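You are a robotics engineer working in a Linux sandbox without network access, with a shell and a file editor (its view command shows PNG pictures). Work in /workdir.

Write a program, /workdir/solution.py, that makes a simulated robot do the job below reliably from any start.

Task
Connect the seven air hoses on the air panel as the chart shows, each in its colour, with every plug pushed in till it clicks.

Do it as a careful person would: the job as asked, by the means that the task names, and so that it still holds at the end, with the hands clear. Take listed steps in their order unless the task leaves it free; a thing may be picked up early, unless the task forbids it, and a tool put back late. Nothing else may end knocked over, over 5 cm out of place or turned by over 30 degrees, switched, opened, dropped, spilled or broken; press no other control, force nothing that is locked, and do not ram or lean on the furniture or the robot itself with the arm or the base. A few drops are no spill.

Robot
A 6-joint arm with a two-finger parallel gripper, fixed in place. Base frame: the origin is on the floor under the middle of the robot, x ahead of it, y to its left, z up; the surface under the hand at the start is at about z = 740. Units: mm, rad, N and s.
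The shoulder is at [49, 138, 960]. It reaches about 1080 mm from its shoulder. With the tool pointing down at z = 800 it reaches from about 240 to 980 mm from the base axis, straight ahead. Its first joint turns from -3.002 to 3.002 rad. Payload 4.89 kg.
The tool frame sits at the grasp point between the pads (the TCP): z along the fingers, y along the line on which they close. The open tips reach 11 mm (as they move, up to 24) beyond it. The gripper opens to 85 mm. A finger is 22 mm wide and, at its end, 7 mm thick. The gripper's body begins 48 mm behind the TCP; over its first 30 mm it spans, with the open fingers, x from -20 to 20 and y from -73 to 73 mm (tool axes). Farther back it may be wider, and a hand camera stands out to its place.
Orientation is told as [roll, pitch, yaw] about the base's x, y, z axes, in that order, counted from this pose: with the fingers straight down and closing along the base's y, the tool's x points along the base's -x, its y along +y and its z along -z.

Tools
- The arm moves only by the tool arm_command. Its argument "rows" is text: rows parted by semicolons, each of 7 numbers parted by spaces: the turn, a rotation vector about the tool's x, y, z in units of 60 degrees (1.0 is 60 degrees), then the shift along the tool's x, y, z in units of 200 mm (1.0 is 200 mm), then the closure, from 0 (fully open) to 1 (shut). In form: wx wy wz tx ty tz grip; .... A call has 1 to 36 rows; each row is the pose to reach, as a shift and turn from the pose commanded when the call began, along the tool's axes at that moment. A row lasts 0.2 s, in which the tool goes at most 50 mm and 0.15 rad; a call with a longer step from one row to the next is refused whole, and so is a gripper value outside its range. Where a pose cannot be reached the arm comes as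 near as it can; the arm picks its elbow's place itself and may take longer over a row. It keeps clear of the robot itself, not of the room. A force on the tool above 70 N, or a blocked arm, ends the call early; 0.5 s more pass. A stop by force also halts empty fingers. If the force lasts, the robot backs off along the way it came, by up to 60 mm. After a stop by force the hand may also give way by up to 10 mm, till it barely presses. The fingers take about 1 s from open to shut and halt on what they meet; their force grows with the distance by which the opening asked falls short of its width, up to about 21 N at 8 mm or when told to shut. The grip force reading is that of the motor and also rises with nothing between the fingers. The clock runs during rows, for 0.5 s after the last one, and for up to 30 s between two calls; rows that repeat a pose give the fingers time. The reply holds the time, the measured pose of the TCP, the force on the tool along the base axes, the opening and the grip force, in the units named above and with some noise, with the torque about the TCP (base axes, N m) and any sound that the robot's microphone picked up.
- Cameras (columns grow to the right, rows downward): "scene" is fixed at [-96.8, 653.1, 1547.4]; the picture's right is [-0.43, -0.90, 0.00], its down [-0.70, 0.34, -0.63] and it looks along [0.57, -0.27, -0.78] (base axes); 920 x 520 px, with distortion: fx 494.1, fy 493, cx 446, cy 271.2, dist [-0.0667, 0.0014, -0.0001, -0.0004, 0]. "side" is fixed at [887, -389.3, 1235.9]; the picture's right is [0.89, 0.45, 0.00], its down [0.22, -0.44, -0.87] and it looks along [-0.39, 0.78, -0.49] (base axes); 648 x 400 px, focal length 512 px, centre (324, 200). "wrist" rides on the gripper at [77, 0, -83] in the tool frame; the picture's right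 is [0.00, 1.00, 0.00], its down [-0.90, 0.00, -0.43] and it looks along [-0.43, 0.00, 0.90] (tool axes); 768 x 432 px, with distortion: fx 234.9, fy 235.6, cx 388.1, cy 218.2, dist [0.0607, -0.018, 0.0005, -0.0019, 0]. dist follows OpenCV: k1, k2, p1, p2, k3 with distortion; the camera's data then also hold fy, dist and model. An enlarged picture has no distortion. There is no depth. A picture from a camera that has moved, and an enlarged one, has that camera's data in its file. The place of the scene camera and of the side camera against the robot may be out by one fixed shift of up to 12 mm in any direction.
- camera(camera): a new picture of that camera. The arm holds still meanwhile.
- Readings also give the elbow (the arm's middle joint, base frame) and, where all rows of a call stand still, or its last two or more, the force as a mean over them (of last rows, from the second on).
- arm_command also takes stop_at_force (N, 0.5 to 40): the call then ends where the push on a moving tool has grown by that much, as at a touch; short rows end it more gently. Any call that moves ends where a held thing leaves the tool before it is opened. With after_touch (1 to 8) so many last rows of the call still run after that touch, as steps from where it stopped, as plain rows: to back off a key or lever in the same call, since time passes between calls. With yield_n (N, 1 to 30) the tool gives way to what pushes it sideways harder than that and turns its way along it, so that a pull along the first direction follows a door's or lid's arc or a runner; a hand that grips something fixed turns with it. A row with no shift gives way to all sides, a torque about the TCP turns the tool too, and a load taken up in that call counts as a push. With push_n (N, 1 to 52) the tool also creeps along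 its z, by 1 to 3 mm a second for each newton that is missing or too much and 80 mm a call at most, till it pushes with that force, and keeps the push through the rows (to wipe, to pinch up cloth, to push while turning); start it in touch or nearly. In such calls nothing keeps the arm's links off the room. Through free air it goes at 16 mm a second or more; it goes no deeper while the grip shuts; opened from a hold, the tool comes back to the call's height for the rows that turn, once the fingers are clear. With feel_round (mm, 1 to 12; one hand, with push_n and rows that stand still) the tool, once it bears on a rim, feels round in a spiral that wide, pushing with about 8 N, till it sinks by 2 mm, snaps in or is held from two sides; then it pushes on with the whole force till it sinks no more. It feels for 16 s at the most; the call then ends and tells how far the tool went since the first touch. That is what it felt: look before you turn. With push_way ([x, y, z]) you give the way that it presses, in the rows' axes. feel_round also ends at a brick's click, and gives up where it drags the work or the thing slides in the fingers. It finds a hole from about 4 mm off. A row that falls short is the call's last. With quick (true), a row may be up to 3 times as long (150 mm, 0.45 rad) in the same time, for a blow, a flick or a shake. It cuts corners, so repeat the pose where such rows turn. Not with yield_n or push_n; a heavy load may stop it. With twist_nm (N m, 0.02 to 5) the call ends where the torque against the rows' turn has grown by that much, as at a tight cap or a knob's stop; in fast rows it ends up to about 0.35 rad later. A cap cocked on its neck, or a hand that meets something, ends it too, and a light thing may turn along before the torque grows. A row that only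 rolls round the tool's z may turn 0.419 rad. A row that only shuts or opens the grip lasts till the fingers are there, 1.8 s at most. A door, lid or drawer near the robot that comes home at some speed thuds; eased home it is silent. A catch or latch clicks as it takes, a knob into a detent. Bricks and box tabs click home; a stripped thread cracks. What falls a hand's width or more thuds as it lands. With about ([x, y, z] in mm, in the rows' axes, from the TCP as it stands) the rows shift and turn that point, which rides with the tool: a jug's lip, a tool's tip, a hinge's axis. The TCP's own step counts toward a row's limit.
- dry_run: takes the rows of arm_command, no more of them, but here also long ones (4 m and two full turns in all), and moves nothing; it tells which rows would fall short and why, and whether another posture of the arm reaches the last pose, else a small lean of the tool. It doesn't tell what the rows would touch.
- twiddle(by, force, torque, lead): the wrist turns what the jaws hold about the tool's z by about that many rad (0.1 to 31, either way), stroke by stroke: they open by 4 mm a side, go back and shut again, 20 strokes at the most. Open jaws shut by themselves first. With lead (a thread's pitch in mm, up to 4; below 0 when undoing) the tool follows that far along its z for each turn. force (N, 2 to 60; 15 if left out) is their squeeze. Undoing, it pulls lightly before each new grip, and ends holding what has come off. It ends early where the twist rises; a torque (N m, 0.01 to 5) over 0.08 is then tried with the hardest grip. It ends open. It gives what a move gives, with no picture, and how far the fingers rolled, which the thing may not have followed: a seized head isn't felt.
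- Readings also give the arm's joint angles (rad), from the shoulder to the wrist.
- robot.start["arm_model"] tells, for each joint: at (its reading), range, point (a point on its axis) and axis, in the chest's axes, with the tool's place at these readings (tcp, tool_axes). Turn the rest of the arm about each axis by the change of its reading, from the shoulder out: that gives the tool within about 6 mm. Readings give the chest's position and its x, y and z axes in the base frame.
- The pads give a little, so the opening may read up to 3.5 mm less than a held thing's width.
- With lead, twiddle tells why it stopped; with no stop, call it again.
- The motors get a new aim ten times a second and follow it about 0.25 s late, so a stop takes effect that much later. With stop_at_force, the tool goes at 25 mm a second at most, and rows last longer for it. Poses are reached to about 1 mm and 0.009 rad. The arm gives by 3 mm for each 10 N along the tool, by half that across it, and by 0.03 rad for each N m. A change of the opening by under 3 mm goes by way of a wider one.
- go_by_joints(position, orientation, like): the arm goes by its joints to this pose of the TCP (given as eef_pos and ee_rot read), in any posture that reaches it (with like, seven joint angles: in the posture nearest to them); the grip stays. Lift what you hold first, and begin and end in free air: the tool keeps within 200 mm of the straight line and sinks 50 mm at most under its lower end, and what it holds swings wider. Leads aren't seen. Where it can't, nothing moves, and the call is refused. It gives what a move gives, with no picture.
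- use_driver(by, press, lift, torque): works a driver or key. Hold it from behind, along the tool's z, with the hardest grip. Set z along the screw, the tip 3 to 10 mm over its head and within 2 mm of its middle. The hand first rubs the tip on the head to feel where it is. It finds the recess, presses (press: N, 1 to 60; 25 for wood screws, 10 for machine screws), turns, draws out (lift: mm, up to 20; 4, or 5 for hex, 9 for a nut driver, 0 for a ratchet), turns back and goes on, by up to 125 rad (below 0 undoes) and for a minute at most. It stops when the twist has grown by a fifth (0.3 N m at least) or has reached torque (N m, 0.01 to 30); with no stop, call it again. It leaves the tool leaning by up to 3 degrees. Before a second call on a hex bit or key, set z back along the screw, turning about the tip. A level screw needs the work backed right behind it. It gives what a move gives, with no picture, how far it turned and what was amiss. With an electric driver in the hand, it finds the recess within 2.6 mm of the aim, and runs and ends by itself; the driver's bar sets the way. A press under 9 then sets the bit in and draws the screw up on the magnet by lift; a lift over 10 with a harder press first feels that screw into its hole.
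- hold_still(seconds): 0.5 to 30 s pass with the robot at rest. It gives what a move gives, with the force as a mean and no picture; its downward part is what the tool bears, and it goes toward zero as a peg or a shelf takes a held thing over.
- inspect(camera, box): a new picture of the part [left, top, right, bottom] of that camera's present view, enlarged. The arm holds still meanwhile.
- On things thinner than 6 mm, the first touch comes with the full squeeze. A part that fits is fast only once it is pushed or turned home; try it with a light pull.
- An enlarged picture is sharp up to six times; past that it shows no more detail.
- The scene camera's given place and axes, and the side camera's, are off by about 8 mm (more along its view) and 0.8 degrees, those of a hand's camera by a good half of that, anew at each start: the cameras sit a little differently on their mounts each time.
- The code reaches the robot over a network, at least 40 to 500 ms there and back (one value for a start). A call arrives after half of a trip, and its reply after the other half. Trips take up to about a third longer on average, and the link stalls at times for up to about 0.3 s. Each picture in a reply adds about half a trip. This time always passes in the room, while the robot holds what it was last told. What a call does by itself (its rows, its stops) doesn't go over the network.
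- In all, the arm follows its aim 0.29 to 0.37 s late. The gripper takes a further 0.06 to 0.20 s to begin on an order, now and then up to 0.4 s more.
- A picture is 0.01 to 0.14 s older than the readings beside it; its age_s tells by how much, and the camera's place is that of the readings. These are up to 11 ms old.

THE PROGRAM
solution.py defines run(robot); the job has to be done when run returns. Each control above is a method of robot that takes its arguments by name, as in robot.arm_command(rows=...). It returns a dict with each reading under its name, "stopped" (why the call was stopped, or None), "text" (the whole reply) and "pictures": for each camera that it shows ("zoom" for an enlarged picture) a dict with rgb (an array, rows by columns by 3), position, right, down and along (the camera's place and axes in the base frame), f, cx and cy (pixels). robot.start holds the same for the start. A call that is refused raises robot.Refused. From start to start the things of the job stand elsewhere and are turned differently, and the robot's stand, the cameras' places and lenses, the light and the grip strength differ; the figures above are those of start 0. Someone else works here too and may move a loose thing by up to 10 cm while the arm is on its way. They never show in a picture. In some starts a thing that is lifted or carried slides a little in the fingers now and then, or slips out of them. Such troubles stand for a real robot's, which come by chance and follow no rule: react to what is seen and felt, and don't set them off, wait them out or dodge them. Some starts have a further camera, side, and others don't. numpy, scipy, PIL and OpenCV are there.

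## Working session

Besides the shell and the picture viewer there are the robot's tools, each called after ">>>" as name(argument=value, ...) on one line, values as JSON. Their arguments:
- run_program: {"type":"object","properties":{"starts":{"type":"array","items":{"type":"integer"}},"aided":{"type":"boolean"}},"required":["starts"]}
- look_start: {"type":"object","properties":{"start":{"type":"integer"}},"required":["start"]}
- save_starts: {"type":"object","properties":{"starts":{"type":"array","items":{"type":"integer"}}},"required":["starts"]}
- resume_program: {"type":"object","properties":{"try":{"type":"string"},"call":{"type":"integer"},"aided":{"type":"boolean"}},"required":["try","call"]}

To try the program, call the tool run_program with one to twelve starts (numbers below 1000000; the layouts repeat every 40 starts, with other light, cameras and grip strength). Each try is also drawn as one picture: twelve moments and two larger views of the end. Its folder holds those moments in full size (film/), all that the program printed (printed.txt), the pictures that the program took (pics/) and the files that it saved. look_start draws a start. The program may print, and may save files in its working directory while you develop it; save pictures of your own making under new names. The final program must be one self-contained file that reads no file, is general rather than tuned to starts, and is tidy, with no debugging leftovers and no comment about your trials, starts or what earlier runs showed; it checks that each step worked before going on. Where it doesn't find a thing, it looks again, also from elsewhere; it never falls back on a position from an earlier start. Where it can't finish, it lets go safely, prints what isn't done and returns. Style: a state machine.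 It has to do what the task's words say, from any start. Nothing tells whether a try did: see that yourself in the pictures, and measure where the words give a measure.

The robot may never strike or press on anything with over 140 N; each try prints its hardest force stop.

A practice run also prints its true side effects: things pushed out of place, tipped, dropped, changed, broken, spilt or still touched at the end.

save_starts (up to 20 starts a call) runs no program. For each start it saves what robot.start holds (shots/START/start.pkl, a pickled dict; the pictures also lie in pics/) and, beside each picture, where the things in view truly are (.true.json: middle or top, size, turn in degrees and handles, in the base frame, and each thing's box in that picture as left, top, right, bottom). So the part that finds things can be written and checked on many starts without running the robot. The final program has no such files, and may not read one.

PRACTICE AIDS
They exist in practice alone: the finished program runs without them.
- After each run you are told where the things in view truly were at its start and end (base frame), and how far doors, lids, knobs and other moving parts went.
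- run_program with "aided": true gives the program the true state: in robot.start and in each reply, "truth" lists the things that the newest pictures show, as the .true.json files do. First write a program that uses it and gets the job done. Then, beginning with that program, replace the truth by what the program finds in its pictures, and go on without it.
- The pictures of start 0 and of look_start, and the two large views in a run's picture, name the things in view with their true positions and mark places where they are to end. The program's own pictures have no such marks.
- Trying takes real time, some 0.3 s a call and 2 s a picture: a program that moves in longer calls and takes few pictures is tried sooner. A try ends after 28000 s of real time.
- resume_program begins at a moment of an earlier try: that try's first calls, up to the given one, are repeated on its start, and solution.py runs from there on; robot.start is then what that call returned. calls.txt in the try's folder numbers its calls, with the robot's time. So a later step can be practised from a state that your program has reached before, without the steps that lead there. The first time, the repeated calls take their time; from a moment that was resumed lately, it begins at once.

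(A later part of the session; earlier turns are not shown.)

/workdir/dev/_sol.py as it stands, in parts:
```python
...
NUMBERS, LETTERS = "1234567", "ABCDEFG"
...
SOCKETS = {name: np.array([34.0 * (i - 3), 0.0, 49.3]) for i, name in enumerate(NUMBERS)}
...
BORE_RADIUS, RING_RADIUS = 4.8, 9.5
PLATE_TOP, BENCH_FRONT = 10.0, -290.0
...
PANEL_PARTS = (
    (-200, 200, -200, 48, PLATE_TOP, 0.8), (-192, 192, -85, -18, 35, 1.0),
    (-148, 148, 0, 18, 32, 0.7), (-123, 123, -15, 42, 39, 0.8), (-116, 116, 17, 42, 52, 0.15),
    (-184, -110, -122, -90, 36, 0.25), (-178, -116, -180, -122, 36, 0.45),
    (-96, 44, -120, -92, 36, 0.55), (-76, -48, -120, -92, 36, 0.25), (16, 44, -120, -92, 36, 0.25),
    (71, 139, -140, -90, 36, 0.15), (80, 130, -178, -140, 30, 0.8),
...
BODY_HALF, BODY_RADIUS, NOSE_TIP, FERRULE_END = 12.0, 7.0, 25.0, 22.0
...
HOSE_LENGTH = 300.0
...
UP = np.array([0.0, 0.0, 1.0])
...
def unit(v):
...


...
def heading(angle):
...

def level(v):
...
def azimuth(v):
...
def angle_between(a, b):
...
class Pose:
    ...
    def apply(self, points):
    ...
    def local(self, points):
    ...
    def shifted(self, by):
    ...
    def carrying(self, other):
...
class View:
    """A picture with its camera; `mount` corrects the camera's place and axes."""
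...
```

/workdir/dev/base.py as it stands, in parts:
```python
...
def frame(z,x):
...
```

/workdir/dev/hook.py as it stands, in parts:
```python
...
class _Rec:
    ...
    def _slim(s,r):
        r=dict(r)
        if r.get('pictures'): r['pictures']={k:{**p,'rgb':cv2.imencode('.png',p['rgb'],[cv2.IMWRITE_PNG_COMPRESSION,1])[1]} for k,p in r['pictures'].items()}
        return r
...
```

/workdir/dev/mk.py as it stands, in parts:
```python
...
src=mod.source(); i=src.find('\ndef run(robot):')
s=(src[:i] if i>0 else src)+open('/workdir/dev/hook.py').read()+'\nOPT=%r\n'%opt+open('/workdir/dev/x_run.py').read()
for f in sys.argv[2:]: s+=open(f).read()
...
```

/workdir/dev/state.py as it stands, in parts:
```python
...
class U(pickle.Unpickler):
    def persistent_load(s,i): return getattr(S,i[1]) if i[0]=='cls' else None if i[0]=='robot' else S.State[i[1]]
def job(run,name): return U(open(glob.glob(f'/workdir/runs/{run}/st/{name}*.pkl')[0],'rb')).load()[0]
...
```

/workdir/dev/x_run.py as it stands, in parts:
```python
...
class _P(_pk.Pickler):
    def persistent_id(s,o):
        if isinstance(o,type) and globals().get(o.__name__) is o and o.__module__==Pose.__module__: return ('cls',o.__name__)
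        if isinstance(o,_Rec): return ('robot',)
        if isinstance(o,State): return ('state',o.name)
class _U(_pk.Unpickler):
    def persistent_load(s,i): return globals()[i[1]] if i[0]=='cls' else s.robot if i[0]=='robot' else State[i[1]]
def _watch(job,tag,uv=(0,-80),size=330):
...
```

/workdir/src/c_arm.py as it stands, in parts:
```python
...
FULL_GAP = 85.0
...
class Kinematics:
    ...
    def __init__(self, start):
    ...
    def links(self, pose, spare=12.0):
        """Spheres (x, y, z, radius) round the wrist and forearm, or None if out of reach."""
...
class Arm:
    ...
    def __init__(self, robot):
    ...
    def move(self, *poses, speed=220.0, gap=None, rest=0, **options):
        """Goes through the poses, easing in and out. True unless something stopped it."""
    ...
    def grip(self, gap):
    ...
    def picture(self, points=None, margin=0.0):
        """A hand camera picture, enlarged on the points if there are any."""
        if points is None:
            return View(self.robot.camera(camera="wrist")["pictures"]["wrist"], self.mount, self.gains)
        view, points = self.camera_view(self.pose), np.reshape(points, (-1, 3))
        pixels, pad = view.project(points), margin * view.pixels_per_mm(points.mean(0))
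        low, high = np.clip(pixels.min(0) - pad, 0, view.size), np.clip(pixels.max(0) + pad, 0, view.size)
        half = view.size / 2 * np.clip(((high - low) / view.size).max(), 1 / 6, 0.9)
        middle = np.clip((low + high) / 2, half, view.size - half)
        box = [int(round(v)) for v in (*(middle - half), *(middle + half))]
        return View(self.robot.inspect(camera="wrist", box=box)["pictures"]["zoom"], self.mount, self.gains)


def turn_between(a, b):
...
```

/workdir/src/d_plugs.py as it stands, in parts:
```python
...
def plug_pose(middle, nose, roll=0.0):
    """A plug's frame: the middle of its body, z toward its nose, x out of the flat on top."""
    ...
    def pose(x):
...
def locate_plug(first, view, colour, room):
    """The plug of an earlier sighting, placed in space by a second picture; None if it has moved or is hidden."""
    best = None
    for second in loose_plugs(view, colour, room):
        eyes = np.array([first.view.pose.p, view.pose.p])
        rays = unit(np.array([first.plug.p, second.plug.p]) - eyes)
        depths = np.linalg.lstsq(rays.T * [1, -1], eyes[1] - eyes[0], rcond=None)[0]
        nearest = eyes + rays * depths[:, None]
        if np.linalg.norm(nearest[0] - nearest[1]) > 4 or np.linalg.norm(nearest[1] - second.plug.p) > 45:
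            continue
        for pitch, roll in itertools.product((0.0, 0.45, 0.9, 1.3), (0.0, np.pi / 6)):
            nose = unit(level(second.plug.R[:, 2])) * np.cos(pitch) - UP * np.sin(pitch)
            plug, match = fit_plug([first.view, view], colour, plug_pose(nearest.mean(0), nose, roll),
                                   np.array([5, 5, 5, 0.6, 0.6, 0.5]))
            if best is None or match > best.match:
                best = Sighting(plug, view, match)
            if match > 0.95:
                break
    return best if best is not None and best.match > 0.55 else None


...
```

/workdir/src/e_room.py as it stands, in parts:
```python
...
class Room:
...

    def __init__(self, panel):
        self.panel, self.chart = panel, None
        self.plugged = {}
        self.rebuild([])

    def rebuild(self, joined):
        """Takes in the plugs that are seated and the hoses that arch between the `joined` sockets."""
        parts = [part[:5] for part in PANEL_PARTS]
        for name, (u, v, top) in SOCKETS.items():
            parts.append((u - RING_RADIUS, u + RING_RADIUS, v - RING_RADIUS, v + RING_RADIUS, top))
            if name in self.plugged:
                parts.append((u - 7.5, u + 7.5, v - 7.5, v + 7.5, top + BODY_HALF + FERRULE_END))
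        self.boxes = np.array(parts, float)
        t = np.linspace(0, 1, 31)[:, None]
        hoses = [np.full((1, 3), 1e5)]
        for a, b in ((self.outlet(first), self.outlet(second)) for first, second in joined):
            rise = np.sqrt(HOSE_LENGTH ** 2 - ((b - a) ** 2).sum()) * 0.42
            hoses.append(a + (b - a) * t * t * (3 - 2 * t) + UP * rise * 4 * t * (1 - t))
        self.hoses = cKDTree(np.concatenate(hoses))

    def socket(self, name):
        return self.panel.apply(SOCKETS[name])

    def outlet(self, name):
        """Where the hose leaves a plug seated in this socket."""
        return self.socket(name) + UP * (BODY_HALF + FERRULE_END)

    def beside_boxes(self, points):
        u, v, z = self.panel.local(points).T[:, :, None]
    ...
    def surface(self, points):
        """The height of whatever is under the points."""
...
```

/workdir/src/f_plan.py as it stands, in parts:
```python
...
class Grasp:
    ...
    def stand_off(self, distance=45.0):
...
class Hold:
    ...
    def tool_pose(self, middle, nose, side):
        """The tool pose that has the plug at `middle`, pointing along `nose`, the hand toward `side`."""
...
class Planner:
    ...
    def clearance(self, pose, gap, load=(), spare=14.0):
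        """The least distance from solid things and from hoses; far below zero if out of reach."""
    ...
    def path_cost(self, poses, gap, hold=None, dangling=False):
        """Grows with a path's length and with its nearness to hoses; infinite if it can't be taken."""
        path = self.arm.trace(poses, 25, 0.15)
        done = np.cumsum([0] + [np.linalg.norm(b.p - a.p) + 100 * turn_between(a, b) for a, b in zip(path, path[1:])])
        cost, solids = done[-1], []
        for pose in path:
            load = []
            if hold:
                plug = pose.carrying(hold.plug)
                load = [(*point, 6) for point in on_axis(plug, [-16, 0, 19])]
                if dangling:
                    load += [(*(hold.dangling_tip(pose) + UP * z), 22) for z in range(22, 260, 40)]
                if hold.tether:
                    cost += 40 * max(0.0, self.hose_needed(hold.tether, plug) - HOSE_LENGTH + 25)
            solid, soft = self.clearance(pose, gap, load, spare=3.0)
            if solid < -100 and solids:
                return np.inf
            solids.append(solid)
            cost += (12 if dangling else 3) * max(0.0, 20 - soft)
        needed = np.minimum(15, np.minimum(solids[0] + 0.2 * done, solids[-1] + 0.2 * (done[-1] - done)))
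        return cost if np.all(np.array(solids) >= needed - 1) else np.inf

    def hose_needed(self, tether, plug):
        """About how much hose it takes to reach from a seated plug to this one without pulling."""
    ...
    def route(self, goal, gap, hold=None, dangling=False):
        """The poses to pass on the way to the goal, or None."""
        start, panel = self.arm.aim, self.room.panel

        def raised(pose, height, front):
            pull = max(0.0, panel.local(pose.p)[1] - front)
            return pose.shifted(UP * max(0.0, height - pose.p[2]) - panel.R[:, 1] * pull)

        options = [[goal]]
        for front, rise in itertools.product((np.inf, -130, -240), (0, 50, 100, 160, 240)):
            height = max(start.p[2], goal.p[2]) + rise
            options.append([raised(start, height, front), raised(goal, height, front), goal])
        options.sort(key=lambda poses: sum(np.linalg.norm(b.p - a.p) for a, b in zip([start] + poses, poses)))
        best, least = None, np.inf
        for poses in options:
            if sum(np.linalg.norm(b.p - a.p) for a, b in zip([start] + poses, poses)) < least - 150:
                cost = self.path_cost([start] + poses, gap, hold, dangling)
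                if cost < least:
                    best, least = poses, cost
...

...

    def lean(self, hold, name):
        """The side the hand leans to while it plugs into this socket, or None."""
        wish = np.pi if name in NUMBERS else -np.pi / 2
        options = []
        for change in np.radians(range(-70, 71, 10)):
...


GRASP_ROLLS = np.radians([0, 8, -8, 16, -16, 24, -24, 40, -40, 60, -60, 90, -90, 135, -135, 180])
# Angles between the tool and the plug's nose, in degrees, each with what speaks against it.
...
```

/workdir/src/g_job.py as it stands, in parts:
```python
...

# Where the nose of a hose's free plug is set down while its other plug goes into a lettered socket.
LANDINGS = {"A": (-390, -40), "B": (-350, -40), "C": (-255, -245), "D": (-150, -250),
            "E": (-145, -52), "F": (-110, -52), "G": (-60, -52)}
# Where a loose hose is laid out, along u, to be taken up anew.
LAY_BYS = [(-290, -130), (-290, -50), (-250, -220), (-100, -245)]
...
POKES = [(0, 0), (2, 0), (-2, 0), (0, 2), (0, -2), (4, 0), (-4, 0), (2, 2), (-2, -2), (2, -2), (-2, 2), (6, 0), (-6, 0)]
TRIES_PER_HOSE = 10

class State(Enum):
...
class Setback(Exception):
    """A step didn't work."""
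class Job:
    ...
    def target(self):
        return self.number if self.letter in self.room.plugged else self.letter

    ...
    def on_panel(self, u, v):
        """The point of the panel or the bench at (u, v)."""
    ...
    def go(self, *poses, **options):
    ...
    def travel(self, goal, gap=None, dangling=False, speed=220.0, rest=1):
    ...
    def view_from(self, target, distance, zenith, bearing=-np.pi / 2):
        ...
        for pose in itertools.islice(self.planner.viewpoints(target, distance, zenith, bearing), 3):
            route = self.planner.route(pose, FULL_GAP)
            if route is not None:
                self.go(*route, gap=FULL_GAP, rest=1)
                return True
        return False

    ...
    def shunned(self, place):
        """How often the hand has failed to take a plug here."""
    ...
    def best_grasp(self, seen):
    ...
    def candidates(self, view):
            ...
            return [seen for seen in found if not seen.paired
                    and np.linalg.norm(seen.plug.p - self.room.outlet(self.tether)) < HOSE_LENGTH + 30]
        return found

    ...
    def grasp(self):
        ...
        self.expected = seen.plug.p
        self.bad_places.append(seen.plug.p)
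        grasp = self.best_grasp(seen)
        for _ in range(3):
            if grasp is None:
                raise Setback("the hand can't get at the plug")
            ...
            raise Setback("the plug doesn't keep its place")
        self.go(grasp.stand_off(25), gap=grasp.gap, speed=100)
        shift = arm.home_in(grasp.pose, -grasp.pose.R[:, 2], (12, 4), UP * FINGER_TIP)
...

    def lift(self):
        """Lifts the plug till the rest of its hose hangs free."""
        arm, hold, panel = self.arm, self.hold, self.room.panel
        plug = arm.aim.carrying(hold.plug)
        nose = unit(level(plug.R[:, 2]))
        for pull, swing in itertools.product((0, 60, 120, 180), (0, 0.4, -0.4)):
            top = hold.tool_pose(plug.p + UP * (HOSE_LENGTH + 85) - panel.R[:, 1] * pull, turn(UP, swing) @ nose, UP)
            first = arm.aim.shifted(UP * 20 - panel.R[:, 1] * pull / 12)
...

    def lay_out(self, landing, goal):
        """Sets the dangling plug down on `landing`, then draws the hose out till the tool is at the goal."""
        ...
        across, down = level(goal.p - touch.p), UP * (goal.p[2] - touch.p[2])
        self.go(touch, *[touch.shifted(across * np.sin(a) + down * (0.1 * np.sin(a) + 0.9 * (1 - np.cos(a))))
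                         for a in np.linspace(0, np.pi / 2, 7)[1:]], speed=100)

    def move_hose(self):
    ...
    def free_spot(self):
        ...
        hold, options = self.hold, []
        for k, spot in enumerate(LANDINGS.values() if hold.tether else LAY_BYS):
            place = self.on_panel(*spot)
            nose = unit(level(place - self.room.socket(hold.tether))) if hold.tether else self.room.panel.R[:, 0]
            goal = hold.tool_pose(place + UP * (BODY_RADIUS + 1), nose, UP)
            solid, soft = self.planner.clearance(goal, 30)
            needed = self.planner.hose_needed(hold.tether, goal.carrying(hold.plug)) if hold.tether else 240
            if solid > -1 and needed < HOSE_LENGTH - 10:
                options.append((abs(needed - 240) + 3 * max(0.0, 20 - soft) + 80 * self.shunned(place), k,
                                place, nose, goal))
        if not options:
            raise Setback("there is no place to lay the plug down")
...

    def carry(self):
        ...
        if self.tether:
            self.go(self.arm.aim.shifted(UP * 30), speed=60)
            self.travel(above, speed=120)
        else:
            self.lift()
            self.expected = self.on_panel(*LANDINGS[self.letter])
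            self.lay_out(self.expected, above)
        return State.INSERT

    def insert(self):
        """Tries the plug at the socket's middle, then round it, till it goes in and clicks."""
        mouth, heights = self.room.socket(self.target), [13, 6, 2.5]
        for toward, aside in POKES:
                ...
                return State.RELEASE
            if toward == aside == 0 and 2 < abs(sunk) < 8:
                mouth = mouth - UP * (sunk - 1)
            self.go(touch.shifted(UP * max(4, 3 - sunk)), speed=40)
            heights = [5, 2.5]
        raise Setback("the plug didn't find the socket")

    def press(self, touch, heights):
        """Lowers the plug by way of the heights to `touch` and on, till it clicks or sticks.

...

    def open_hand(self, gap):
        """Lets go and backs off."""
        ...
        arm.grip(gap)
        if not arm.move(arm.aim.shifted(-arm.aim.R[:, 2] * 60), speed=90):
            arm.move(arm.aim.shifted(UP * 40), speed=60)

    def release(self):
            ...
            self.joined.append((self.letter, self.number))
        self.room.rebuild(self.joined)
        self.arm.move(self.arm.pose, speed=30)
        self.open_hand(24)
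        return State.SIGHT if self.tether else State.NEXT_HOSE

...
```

```bash
cd /workdir && rm -rf runs/012_start24/* runs/009_start*/replies.pkl runs/010_start*/st runs/010_start*/replies.pkl; du -sh runs; python3 - <<'E'
p='dev/hook.py'; s=open(p).read()
s=s.replace("cv2.imencode('.png',p['rgb'],[cv2.IMWRITE_PNG_COMPRESSION,1])[1]","cv2.imencode('.jpg',p['rgb'],[cv2.IMWRITE_JPEG_QUALITY,96,cv2.IMWRITE_JPEG_SAMPLING_FACTOR,cv2.IMWRITE_JPEG_SAMPLING_FACTOR_444])[1]")
open(p,'w').write(s)
p='dev/x_run.py'; s=open(p).read()
s=s.replace("        if isinstance(o,_Rec): return ('robot',)\n","        if isinstance(o,_Rec): return ('robot',)\n        if isinstance(o,np.ndarray) and o.size>100000: return ('zeros',o.shape,o.dtype.str)\n")
s=s.replace("s.robot if i[0]=='robot' else State[i[1]]","s.robot if i[0]=='robot' else np.zeros(i[1],i[2]) if i[0]=='zeros' else State[i[1]]")
open(p,'w').write(s)
p='dev/state.py'; s=open(p).read()
s=s.replace("None if i[0]=='robot' else","None if i[0]=='robot' else np.zeros(i[1],i[2]) if i[0]=='zeros' else")
open(p,'w').write(s)

p='src/c_arm.py'; s=open(p).read()
s=s.replace('''        if points is None:
            return View(self.robot.camera(camera="wrist")["pictures"]["wrist"], self.mount, self.gains)
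''','''        if points is None:
            return self.hand_view(self.robot.camera(camera="wrist")["pictures"]["wrist"])
''')
s=s.replace('''        return View(self.robot.inspect(camera="wrist", box=box)["pictures"]["zoom"], self.mount, self.gains)
''','''        return self.hand_view(self.robot.inspect(camera="wrist", box=box)["pictures"]["zoom"])

    def hand_view(self, picture):
        """Places the camera by the tool's own reading, so that eye and hand share one frame."""
        return View({**picture, "position": self.pose.apply(self.lens.p)}, self.mount, self.gains)
''')
open(p,'w').write(s)

p='src/d_plugs.py'; s=open(p).read()
s=s.replace('''    return best if best is not None and best.match > 0.55 else None
''','''    if best is None or best.match < 0.55:
        return None
    plug = best.plug
    hover = plug.p[2] - room.surface(plug.p)[0] - BODY_RADIUS
    if abs(hover) < 1.6 and abs(plug.R[2, 2]) < 0.06:
        ray = plug.p - view.pose.p
        best.plug = plug_pose(plug.p - ray / ray[2] * hover, level(plug.R[:, 2]))
    return best
''')
open(p,'w').write(s)

p='src/e_room.py'; s=open(p).read()
a=s.index('    def __init__(self, panel):'); b=s.index('    def socket(self, name):')
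s=s[:a]+'''    def __init__(self, panel):
        self.panel, self.chart = panel, None
        self.plugged = {}
        self.rebuild([])

    def rebuild(self, joined, trailing=None):
        """Takes in the seated plugs and the hoses that arch between the `joined` sockets.

        `trailing` is a socket and the place to which a half-connected hose runs from it.
        """
        parts = [part[:5] for part in PANEL_PARTS]
        for name, (u, v, top) in SOCKETS.items():
            parts.append((u - RING_RADIUS, u + RING_RADIUS, v - RING_RADIUS, v + RING_RADIUS, top))
            if name in self.plugged:
                parts.append((u - 7.5, u + 7.5, v - 7.5, v + 7.5, top + BODY_HALF + FERRULE_END))
        self.boxes = np.array(parts, float)
        t = np.linspace(0, 1, 31)[:, None]
        hoses = [np.full((1, 3), 1e5)]
        for a, b in ((self.outlet(first), self.outlet(second)) for first, second in joined):
            rise = np.sqrt(HOSE_LENGTH ** 2 - ((b - a) ** 2).sum()) * 0.44
            hoses.append(a + (b - a) * t * t * (3 - 2 * t) + UP * rise * 4 * t * (1 - t))
        self.arches = np.concatenate(hoses)
        if trailing:
            a, b = self.outlet(trailing[0]), trailing[1]
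            hoses.append(a + (b - a) * t * t + UP * 420 * t * (1 - t) ** 2)
        self.hoses = cKDTree(np.concatenate(hoses))

'''+s[b:]
open(p,'w').write(s)

p='src/f_plan.py'; s=open(p).read()
s=s.replace("for front, rise in itertools.product((np.inf, -130, -240), (0, 50, 100, 160, 240)):","for front, rise in itertools.product((np.inf, -130, -200, -250), (0, 50, 100, 160, 240)):")
s=s.replace("cost += (12 if dangling else 3) * max(0.0, 20 - soft)","cost += (12 if dangling else 3) * max(0.0, 35 - soft)")
s=s.replace('''    def lean(self, hold, name):''','''    def lifting(self, hold):
        """The poses that lift a plug till the rest of its hose hangs free, or None."""
        start, panel = self.arm.aim, self.room.panel
        plug = start.carrying(hold.plug)
        changes = itertools.product((0, -70, 70, -140, 140), (0, -70, 70, -140, 140, -210, -280), (0, 0.5, -0.5),
                                    (0, 0.7, -0.3))
        for du, dv, swing, dip in sorted(changes, key=lambda c: np.hypot(1.5 * c[0], c[1]) + 90 * np.abs(c[2:]).sum()):
            aside = panel.R @ [du, dv, 0]
            nose = heading(azimuth(plug.R[:, 2]) + swing) * np.cos(dip) - UP * np.sin(dip)
            top = hold.tool_pose(plug.p + aside + UP * (HOSE_LENGTH + 85), nose, UP)
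            if self.arm.kinematics.links(top) is None or panel.local(plug.p + aside)[1] < min(
                    BENCH_FRONT + 50, panel.local(plug.p)[1] - 1):
                continue
            poses = [start.shifted(UP * 20 + aside / 14), top]
            if np.isfinite(self.path_cost(poses, self.arm.gap, hold)):
                return poses
        return None

    def landing(self, hold, name, other):
        """Where to lay the free plug of a hose that goes into this socket and then into the other.

        The hose is to cross no arch and keep away from the hand. The more nearly it points
        at the other socket, the less it is twisted in the end.
        """
        room, options = self.room, []
        socket = room.socket(name)
        arches = room.arches[np.linalg.norm(level(room.arches - socket), axis=1) > 60] - socket
        for bearing in np.radians(range(-75, -171, -5)):
            way = heading(room.panel.yaw + bearing)
            place = level(socket) + way * LANDING_RADIUS + UP * room.panel.p[2]
            rough = room.surface(place + np.outer(range(-10, 50, 10), way)) - room.panel.p[2]
            crossing = (unit(arches * [1, 1, 0]) @ way).max() > np.cos(0.2)
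            soft = self.clearance(hold.tool_pose(place + way * 15 + UP * BODY_RADIUS, way, UP), 32)[1]
            options.append((200 * crossing + 2 * rough.mean() + 0.3 * max(0.0, 40 - soft)
                            + 20 * angle_between(way, level(room.socket(other) - socket))
                            + 60 * max(0.0, np.radians(-110) - bearing), bearing, place))
        return min(options)[2]

    def overpass(self, hold, name, side):
        """Poses that take a tethered plug over the arches between it and this socket, if there are any."""
        room = self.room
        start, end, plug = room.socket(hold.tether), room.socket(name), self.arm.aim.carrying(hold.plug).p
        corners = np.array([start, plug, end + unit(level(end - start)) * 15], np.float32)[:, :2]
        if all(cv2.pointPolygonTest(corners, (float(x), float(y)), False) < 0 for x, y, _ in room.arches):
            return []
        away = unit(level(plug - start))
        poses = [hold.tool_pose(start + away * 120 + UP * 165, away - UP, away + UP),
                 hold.tool_pose(start * 0.55 + end * 0.45 + UP * 200, -UP, side),
                 hold.tool_pose(end + UP * 150, -UP, side)]
        return poses if np.isfinite(self.path_cost([self.arm.aim] + poses, self.arm.gap, hold)) else []

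    def lean(self, hold, name):''')
s=s.replace('''        wish = np.pi if name in NUMBERS else -np.pi / 2
''','''        wish = np.radians(170 if name in NUMBERS else -90)
''')
s=s.replace('''GRASP_ROLLS =''','''LANDING_RADIUS = 225.0
GRASP_ROLLS =''')
open(p,'w').write(s)

p='src/g_job.py'; s=open(p).read()
a=s.index('# Where the nose of a hose'); b=s.index('# Where a loose hose is laid out')
s=s[:a]+s[b:]
a=s.index('POKES = '); b=s.index('TRIES_PER_HOSE =')
s=s[:a]+'POKES = [(0, 0), (2, 0), (-2, 0), (1, 1.7), (-1, -1.7), (-1, 1.7), (1, -1.7), (4, 0), (-4, 0), (6, 0), (-6, 0)]\n'+s[b:]
s=s.replace("return self.number if self.letter in self.room.plugged else self.letter","return self.letter if self.number in self.room.plugged else self.number")
s=s.replace("< HOSE_LENGTH + 30]","< HOSE_LENGTH + 10]")
s=s.replace('''            route = self.planner.route(pose, FULL_GAP)
            if route is not None:
                self.go(*route, gap=FULL_GAP, rest=1)
                return True''','''            route = self.planner.route(pose, self.arm.gap)
            if route is not None:
                self.go(*route, rest=1)
                if self.arm.gap < FULL_GAP - 5:
                    self.arm.grip(FULL_GAP)
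                return True''')
a=s.index('        for _ in range(3):\n            if grasp is None:'); b=s.index('        self.go(grasp.stand_off(25)')
s=s[:a]+'''        for _ in range(2):
            if grasp is None:
                break
            self.travel(grasp.stand_off(), gap=grasp.gap)
            seen = locate_plug(self.seen, arm.picture(seen.plug.p, 55), self.colour, self.room)
            if seen is None:
                raise Setback("the plug is no longer where it was seen")
            grasp = self.best_grasp(seen)
            if grasp and turn_between(grasp.pose, arm.aim) < 0.35:
                break
        if grasp is None:
            raise Setback("the hand can't get at the plug")
        if turn_between(grasp.pose, arm.aim) >= 0.35:
            self.travel(grasp.stand_off(), gap=grasp.gap)
'''+s[b:]
s=s.replace('''        self.bad_places.append(seen.plug.p)
''','''        self.bad_places.append(seen.plug.p)
        self.room.rebuild(self.joined)
''')
a=s.index('    def lift(self):'); b=s.index('    def lay_out(')
s=s[:a]+'''    def lift(self):
        poses = self.planner.lifting(self.hold)
        if poses is None:
            raise Setback("there is no room to lift the hose")
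        self.go(*poses, speed=130)

'''+s[b:]
s=s.replace('''        self.go(touch, *[touch.shifted(across * np.sin(a) + down * (0.1 * np.sin(a) + 0.9 * (1 - np.cos(a))))
                         for a in np.linspace(0, np.pi / 2, 7)[1:]], speed=100)''','''        self.go(touch, *[touch.shifted(across * np.sin(a) + down * (0.1 * np.sin(a) + 0.9 * (1 - np.cos(a)))
                                       + self.room.panel.R[:, 1] * bow * np.sin(2 * a))
                         for a in np.linspace(0, np.pi / 2, 7)[1:]], speed=100)''')
s=s.replace("def lay_out(self, landing, goal):","def lay_out(self, landing, goal, bow=0.0):")
s=s.replace('''        for k, spot in enumerate(LANDINGS.values() if hold.tether else LAY_BYS):
            place = self.on_panel(*spot)
            nose = unit(level(place - self.room.socket(hold.tether))) if hold.tether else self.room.panel.R[:, 0]
''','''        spots = [SOCKETS[hold.tether][:2] + heading(a)[:2] * 240 for a in np.radians(range(-60, -181, -10))
                 ] if hold.tether else LAY_BYS
        for k, spot in enumerate(spots):
            place = self.on_panel(*spot)
            nose = unit(level(place - self.room.socket(hold.tether))) if hold.tether else self.room.panel.R[:, 0]
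''')
s=s.replace('''            needed = self.planner.hose_needed(hold.tether, goal.carrying(hold.plug)) if hold.tether else 240
            if solid > -1 and needed < HOSE_LENGTH - 10:
                options.append((abs(needed - 240) + 3 * max(0.0, 20 - soft) + 80 * self.shunned(place), k,
                                place, nose, goal))
''','''            under = self.room.surface(place + np.outer(range(-30, 31, 10), nose))
            if solid > -1 and np.ptp(under) < 1 and spot[1] > BENCH_FRONT + 40:
                options.append((np.linalg.norm(place - self.expected) / 10 * bool(hold.tether)
                                + 3 * max(0.0, 20 - soft) + 80 * self.shunned(place), k, place, nose, goal))
''')
s=s.replace('''            self.go(self.arm.aim.shifted(UP * 30), speed=60)
            self.travel(above, speed=120)
        else:
            self.lift()
            self.expected = self.on_panel(*LANDINGS[self.letter])
            self.lay_out(self.expected, above)
''','''            self.go(self.arm.aim.shifted(UP * 30), speed=60)
            overpass = self.planner.overpass(self.hold, self.target, self.side)
            if overpass:
                self.go(*overpass, above, speed=100)
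            else:
                self.travel(above, speed=120)
        else:
            self.lift()
            self.expected = self.planner.landing(self.hold, self.number, self.letter)
            self.lay_out(self.expected, above, bow=0.2 * max(0.0, (self.expected - above.p) @ self.side))
''')
s=s.replace('''            if toward == aside == 0 and 2 < abs(sunk) < 8:
                mouth = mouth - UP * (sunk - 1)
            self.go(touch.shifted(UP * max(4, 3 - sunk)), speed=40)
''','''            self.go(touch.shifted(UP * max(4, 3 - sunk)), speed=40)
            if sunk > 15:
                break
            if toward == aside == 0 and 2 < abs(sunk) < 8:
                mouth = mouth - UP * (sunk - 1)
''')
s=s.replace('''    def open_hand(self, gap):''','''    def open_hand(self, gap, distance=60):''')
s=s.replace("arm.aim.shifted(-arm.aim.R[:, 2] * 60), speed=90):","arm.aim.shifted(-arm.aim.R[:, 2] * distance), speed=90):")
s=s.replace('''        self.room.rebuild(self.joined)
        self.arm.move(self.arm.pose, speed=30)
        self.open_hand(24)
''','''        self.room.rebuild(self.joined, self.tether and (self.tether, self.expected))
        self.arm.move(self.arm.pose, speed=30)
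        self.open_hand(24, 100)
''')
open(p,'w').write(s)
E
cat > /tmp/t1.py <<'E'
from state import *
j=job('012_start28','139_CARRY'); room=j.room; room.plugged={}; joined=[]; room.rebuild([])
for n,l,c in j.links[::-1]:
    p=j.planner.landing(j.hold,n,l); side=j.planner.lean(j.hold,n); room.plugged[n]=c; room.rebuild(joined); s2=j.planner.lean(j.hold,l)
    w=S.unit(S.level(p-room.socket(n))); j.hold.tether=n; j.arm.aim=j.hold.tool_pose(p+w*15+S.UP*37,w,S.UP)
    print(n,l,room.panel.local(p),'bearing %.0f lean %.0f %.0f'%tuple(np.degrees(S.azimuth(x@room.panel.R)) for x in (w,side,s2)),len(j.planner.overpass(j.hold,l,s2)))
    room.plugged[l]=c; joined.append((l,n)); room.rebuild(joined)
E
dev/py /tmp/t1.py
```

```text
443M	runsTraceback (most recent call last):
  File "/tmp/t1.py", line 4, in <module>
    p=j.planner.landing(j.hold,n,l); side=j.planner.lean(j.hold,n); room.plugged[n]=c; room.rebuild(joined); s2=j.planner.lean(j.hold,l)
  File "/workdir/dev/_sol.py", line 994, in landing
    arches = room.arches[np.linalg.norm(level(room.arches - socket), axis=1) > 60] - socket
                                        ~~~~~^^^^^^^^^^^^^^^^^^^^^^
  File "/workdir/dev/_sol.py", line 67, in level
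    return np.array([v[0], v[1], 0.0])
                           ~^^^
IndexError: index 1 is out of bounds for axis 0 with size 1
```

```bash
cd /workdir; ls; ls src dev runs; wc -l src/*; cat src/a_geom.py src/b_panel.py
```

```text
dev
pics
runs
shots
solution.py
src
start0
view
dev:
X0.pkl
_sol.py
base.py
build.py
calib.py
calls.py
hook.py
lg.py
lg.sh
lib.py
m2.py
mk.py
mod.py
montage.py
panels.pkl
plugs_true.pkl
py
state.py
t.py
t_cal.py
t_cal2.py
t_det.py
t_panel.py
tile.py
tri0.py
x_cal.py
x_dry.py
x_run.py

runs:
003_start0
004_start0
005_start0
006_start0
007_start0
008_start0
008_start24
008_start28
008_start35
008_start8
008_start9
009_start0
009_start9
010_start0
010_start24
010_start28
010_start35
011_start0
012_start0
012_start24
012_start28
012_start35
013_start35

src:
a_geom.py
b_panel.py
c_arm.py
d_plugs.py
e_room.py
f_plan.py
g_job.py
  190 src/a_geom.py
  108 src/b_panel.py
  204 src/c_arm.py
  236 src/d_plugs.py
   73 src/e_room.py
  226 src/f_plan.py
  395 src/g_job.py
 1432 total
"""Connects the seven air hoses of the air panel as its chart shows.

Lengths are in mm, angles in rad, forces in N. The panel's frame has its origin on the bench
under socket 4, u along the numbered row (1 to 7), v toward the chart and z up.
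"""
import itertools
from dataclasses import dataclass
from enum import Enum, auto
from functools import lru_cache

import cv2
import numpy as np
from scipy.optimize import least_squares
from scipy.spatial import cKDTree
from scipy.spatial.transform import Rotation

# ------------------------------------------------------------------ the things of the job

BENCH_Z = 740.0
NUMBERS, LETTERS = "1234567", "ABCDEFG"
COLOURS = ("blue", "yellow", "red")
SOCKETS = {name: np.array([34.0 * (i - 3), 0.0, 49.3]) for i, name in enumerate(NUMBERS)}
SOCKETS.update({name: np.array([u, -106.0, 45.3])
                for name, u in zip(LETTERS, (-168.0, -126.0, -62.0, 30.0, 86.0, 124.0, 176.0))})
BORE_RADIUS, RING_RADIUS = 4.8, 9.5
PLATE_TOP, BENCH_FRONT = 10.0, -290.0
# Solid parts of the panel: u from, u to, v from, v to, height, brightness seen from above.
PANEL_PARTS = (
    (-200, 200, -200, 48, PLATE_TOP, 0.8), (-192, 192, -85, -18, 35, 1.0),
    (-148, 148, 0, 18, 32, 0.7), (-123, 123, -15, 42, 39, 0.8), (-116, 116, 17, 42, 52, 0.15),
    (-184, -110, -122, -90, 36, 0.25), (-178, -116, -180, -122, 36, 0.45),
    (-96, 44, -120, -92, 36, 0.55), (-76, -48, -120, -92, 36, 0.25), (16, 44, -120, -92, 36, 0.25),
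    (71, 139, -140, -90, 36, 0.15), (80, 130, -178, -140, 30, 0.8),
    (163, 189, -119, -93, 36, 0.25), (169, 183, -168, -119, 30, 0.55))

# A plug: a coloured hexagonal body between a steel nose and a steel ferrule, measured along its axis.
BODY_HALF, BODY_RADIUS, NOSE_TIP, FERRULE_END = 12.0, 7.0, 25.0, 22.0
PLUG_CORNERS = np.array([[radius * np.cos(a), radius * np.sin(a), side * along] for side in (-1, 1)
                         for radius, along in ((7.9, 11.1), (7.2, 11.8)) for a in np.radians(range(30, 390, 60))])
PLUG_ENDS = np.array([(16, 4.3), (19, 4.3), (22, 4.3), (-18, 5.8), (-22, 4.5), (-26, 4), (-31, 4)], float)
HOSE_LENGTH = 300.0
# The chart: a leaning board with a row of colour tiles and lines between two rows of nodes.
CHART_LEAN, CHART_HALF_WIDTH, CHART_HEIGHT, CHART_DEPTH = np.radians(30), 212.0, 303.0, 230.0
TILE_MIDDLES, TILE_HALF, TILE_ROW = 58.0 * np.arange(-3, 4), 27.0, 36.0
NUMBER_ROW, LETTER_ROW = 218.0, 124.0

UP = np.array([0.0, 0.0, 1.0])
TOOL_DOWN = np.diag([-1.0, 1.0, -1.0])


# ------------------------------------------------------------------ geometry

def unit(v):
    v = np.asarray(v, float)
    return v / np.maximum(np.linalg.norm(v, axis=-1, keepdims=True), 1e-12)


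def turn(axis, angle):
    return Rotation.from_rotvec(np.asarray(axis, float) * angle).as_matrix()


def heading(angle):
    return np.array([np.cos(angle), np.sin(angle), 0.0])


def level(v):
    return np.array([v[0], v[1], 0.0])


def azimuth(v):
    return float(np.arctan2(v[1], v[0]))


def wrap(angle):
    return (angle + np.pi) % (2 * np.pi) - np.pi


def angle_between(a, b):
    return float(np.arccos(np.clip(unit(a) @ unit(b), -1, 1)))


def axes_from(z, x):
    """Right-handed axes with this z, and x as near to the given one as can be."""
    z = unit(z)
    x = unit(x - z * (x @ z))
    return np.array([x, np.cross(z, x), z]).T


@dataclass
class Pose:
    p: np.ndarray
    R: np.ndarray

    def apply(self, points):
        return np.asarray(points, float) @ self.R.T + self.p

    def local(self, points):
        return (np.asarray(points, float) - self.p) @ self.R

    def shifted(self, by):
        return Pose(self.p + by, self.R)

    def carrying(self, other):
        return Pose(self.apply(other.p), self.R @ other.R)

    def seeing(self, other):
        return Pose(self.local(other.p), self.R.T @ other.R)

    @property
    def yaw(self):
        return azimuth(self.R[:, 0])


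def upright(x, y, z, yaw):
    return Pose(np.array([x, y, z], float), turn(UP, yaw))


# ------------------------------------------------------------------ pictures

class View:
    """A picture with its camera; `mount` corrects the camera's place and axes."""

    def __init__(self, picture, mount=None, gains=None):
        self.rgb = np.ascontiguousarray(picture["rgb"][..., :3])
        self.given = Pose(np.array(picture["position"], float),
                          axes_from(np.array(picture["along"], float), np.array(picture["right"], float)))
        self.focal = np.array([picture["f"], picture.get("fy", picture["f"])], float)
        self.centre = np.array([picture["cx"], picture["cy"]], float)
        self.dist = np.array(picture.get("dist", np.zeros(5)), float)
        self.size = np.array(self.rgb.shape[1::-1])
        self.gains = np.ones(3, np.float32) if gains is None else gains
        self.cache = {}
        self.remount(np.zeros(6) if mount is None else mount)

    def remount(self, mount):
        self.pose = Pose(self.given.apply(mount[:3]), self.given.R @ turn(mount[3:6], 1.0))

    def project(self, points):
        """Pixels of the points; those behind or far beside the camera land outside the picture."""
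        d = self.pose.local(points)
        depth = np.maximum(d[..., 2], 1e-3)
        x, y = d[..., 0] / depth, d[..., 1] / depth
        r2 = x * x + y * y
        if self.dist.any():
            k1, k2, p1, p2, _ = self.dist
            r = np.minimum(r2, 3.6)
            gain = 1 + k1 * r + k2 * r * r
            x, y = (x * gain + (2 * p1 * x * y + p2 * (r + 2 * x * x)) * (r2 < 3.6),
                    y * gain + (2 * p2 * x * y + p1 * (r + 2 * y * y)) * (r2 < 3.6))
        return np.clip(np.stack([x, y], -1) * self.focal + self.centre, -3e4, 3e4)

    def rays(self, pixels):
        q = (np.asarray(pixels, float).reshape(-1, 2) - self.centre) / self.focal
        if self.dist.any():
            q = cv2.undistortPoints(q[:, None], np.eye(3), self.dist)[:, 0]
        return unit(np.c_[q, np.ones(len(q))]) @ self.pose.R.T

    def inside(self, pixels, margin=0):
        return np.all((pixels >= margin) & (pixels <= self.size - 1 - margin), axis=-1)

    def pixels_per_mm(self, point):
        return self.focal[0] / max(self.pose.local(point)[2], 1.0)

    def sample(self, image, points):
        return read_pixels(image, self.project(points))

    def balanced(self):
        if "balanced" not in self.cache:
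            self.cache["balanced"] = self.rgb.astype(np.float32) * self.gains
        return self.cache["balanced"]


def read_pixels(image, pixels):
    """The image's values at fractional pixels of any array shape; zero outside."""
    flat = np.asarray(pixels, np.float32).reshape(-1, 2)
    padded = np.zeros((-(-max(len(flat), 1) // 1024) * 1024, 2), np.float32)
    padded[:len(flat)] = flat
    values = cv2.remap(image, padded.reshape(-1, 1024, 2), None, cv2.INTER_LINEAR)
    return values.reshape(len(padded), -1)[:len(flat)].reshape(np.shape(pixels)[:-1] + image.shape[2:])


def grid(xs, ys, z):
    gx, gy = np.meshgrid(xs, ys)
    return np.stack([gx, gy, np.full(gx.shape, float(z))], -1)


def brassiness(rgb):
    r, g, b = np.moveaxis(rgb, -1, 0)
    return (np.minimum(r, 1.25 * g) - b) / (np.maximum(r, b) + 25)


# ------------------------------------------------------------------ finding the panel

def panel_pattern(cell, yaw):
    """The panel seen from above: its brightness, its brass, and where the pattern counts."""
    span = np.arange(-250, 250 + cell / 2, cell)
    u, v, _ = np.moveaxis(grid(span, span, 0) @ turn(UP, yaw) + [0, -75, 0], -1, 0)
    light = np.full(u.shape, 0.45, np.float32)
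    for u0, u1, v0, v1, _, shade in PANEL_PARTS:
        light[(u > u0) & (u < u1) & (v > v0) & (v < v1)] = shade
    brass = np.zeros(u.shape, np.float32)
    for s in SOCKETS.values():
        brass += np.exp(-((u - s[0]) ** 2 + (v - s[1]) ** 2) / 130)
    area = (np.abs(u) < 205) & (v > -185) & (v < 55)
    return light, brass, area.astype(np.float32)


def correlation(image, pattern, area):
    pattern = (pattern - np.average(pattern, weights=area)) * area
    total = cv2.matchTemplate(image, area, cv2.TM_CCORR)
    spread = cv2.matchTemplate(image * image, area, cv2.TM_CCORR) - total ** 2 / area.sum()
    return (cv2.matchTemplate(image, pattern, cv2.TM_CCORR)
            / np.sqrt((np.maximum(spread, 0) + 1e-4 * area.sum()) * (pattern ** 2).sum()))


def match_panel(view, middle, reach, yaws, cell):
    """The best place for the panel within `reach` of `middle`, and how well it matches (0 to 1)."""
    span = np.arange(-reach - 250, reach + 250 + cell / 2, cell / 2)
    top = view.sample(view.balanced(), grid(middle[0] + span, middle[1] + span, BENCH_Z + 42))
    brass = np.clip(brassiness(top) - cv2.blur(brassiness(top), (int(40 / cell) * 2 + 1,) * 2), 0, None)
    light, brass = (cv2.GaussianBlur(image.astype(np.float32), (0, 0), 1.5)[::2, ::2].copy()
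                    for image in (top.mean(-1) / 255, brass))
    best = (-1.0, None)
    for yaw in yaws:
        want_light, want_brass, area = panel_pattern(cell, yaw)
        score = (correlation(light, want_light, area) + correlation(brass, want_brass, area)) / 2
        row, col = np.unravel_index(score.argmax(), score.shape)
        if score[row, col] > best[0]:
            found = upright(middle[0] - reach + col * cell, middle[1] - reach + row * cell, BENCH_Z, yaw)
            best = (float(score[row, col]), Pose(found.apply([0, 75, 0]), found.R))
    return best


def find_panel(view):
    """Searches all the bench within the arm's reach."""
    _, rough = match_panel(view, np.zeros(2), 1000, np.radians(np.arange(0, 360, 5)), 10)
    return refind_panel(view, rough, 30, 6)


def refind_panel(view, panel, reach, degrees):
    yaws = panel.yaw + np.radians(np.arange(-degrees, degrees + 0.1, 0.75))
    return match_panel(view, panel.apply([0, -75, 0]), reach, yaws, 2.5)


def measure_socket(view, near, reach):
    """The pixel of the middle of a socket's bore, or None where it isn't seen cleanly."""
    scale = view.pixels_per_mm(near)
    if not view.inside(view.project(near), (RING_RADIUS + 2) * scale):
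        return None
    if "brass" not in view.cache:
        view.cache["brass"] = brassiness(view.balanced()).astype(np.float32)
    brass = view.cache["brass"]
    angles = np.linspace(0, 2 * np.pi, 36, endpoint=False)
    ring = np.c_[np.cos(angles), np.sin(angles), 0 * angles]
    span = np.arange(-reach, reach + 0.1, 0.6)
    spots = (near + grid(span, span, 0)).reshape(-1, 1, 3)
    rise = (view.sample(brass, spots + ring[::2] * (BORE_RADIUS + 1.6))
            - view.sample(brass, spots + ring[::2] * (BORE_RADIUS - 1.6)))
    middle = spots[(rise.mean(1) - 0.7 * rise.std(1)).argmax(), 0]
    radii = np.linspace(BORE_RADIUS - 2, BORE_RADIUS + 2, 33)
    for _ in range(3):
        profile = view.sample(brass, middle + ring[:, None] * radii[:, None])
        slope = np.clip(np.diff(profile, axis=1), 0, None) ** 2
        edge = (slope * (radii[1:] + radii[:-1]) / 2).sum(1) / (slope.sum(1) + 1e-12)
        terms = np.c_[ring[:, :2], np.ones(len(ring))]
        fit = np.linalg.lstsq(terms, edge, rcond=None)[0]
        middle = middle + [fit[0], fit[1], 0]
    contrast = profile[:, -4:].mean(1) - profile[:, :4].mean(1)
    clean = (np.std(terms @ fit - edge) < 0.2 and abs(fit[2] - BORE_RADIUS) < 0.6
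             and contrast.min() > 0.08)
    return view.project(middle) if clean else None


def fit_panel(sightings, panel, mount):
    """The panel's pose and the hand camera's mounting error that explain the sockets seen.

    `sightings` lists (view, socket name, pixel). Also returns each sighting's error in mm.
    """
    views = list({id(view): view for view, _, _ in sightings}.values())
    groups = [[i for i, s in enumerate(sightings) if s[0] is view] for view in views]
    sockets = np.array([SOCKETS[name] for _, name, _ in sightings])
    pixels = np.array([pixel for _, _, pixel in sightings])
    scale = np.array([view.pixels_per_mm(panel.apply(SOCKETS[name])) for view, name, _ in sightings])

    def errors(x):
        places, error = upright(*x[:4]).apply(sockets), np.zeros_like(pixels)
        for view, members in zip(views, groups):
            view.remount(x[4:])
            error[members] = (view.project(places[members]) - pixels[members]) / scale[members, None]
        return error

    def misfit(x):
        return np.r_[errors(x).ravel(), x[4:7] / 60, x[7:] * 10, (x[2] - BENCH_Z) / 100]

    x = least_squares(misfit, np.r_[panel.p, panel.yaw, mount], loss="soft_l1", f_scale=0.2,
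                      x_scale=[1, 1, 1, 0.005, 1, 1, 1, 0.005, 0.005, 0.005]).x
    return upright(*x[:4]), x[4:], np.linalg.norm(errors(x), axis=1)
```

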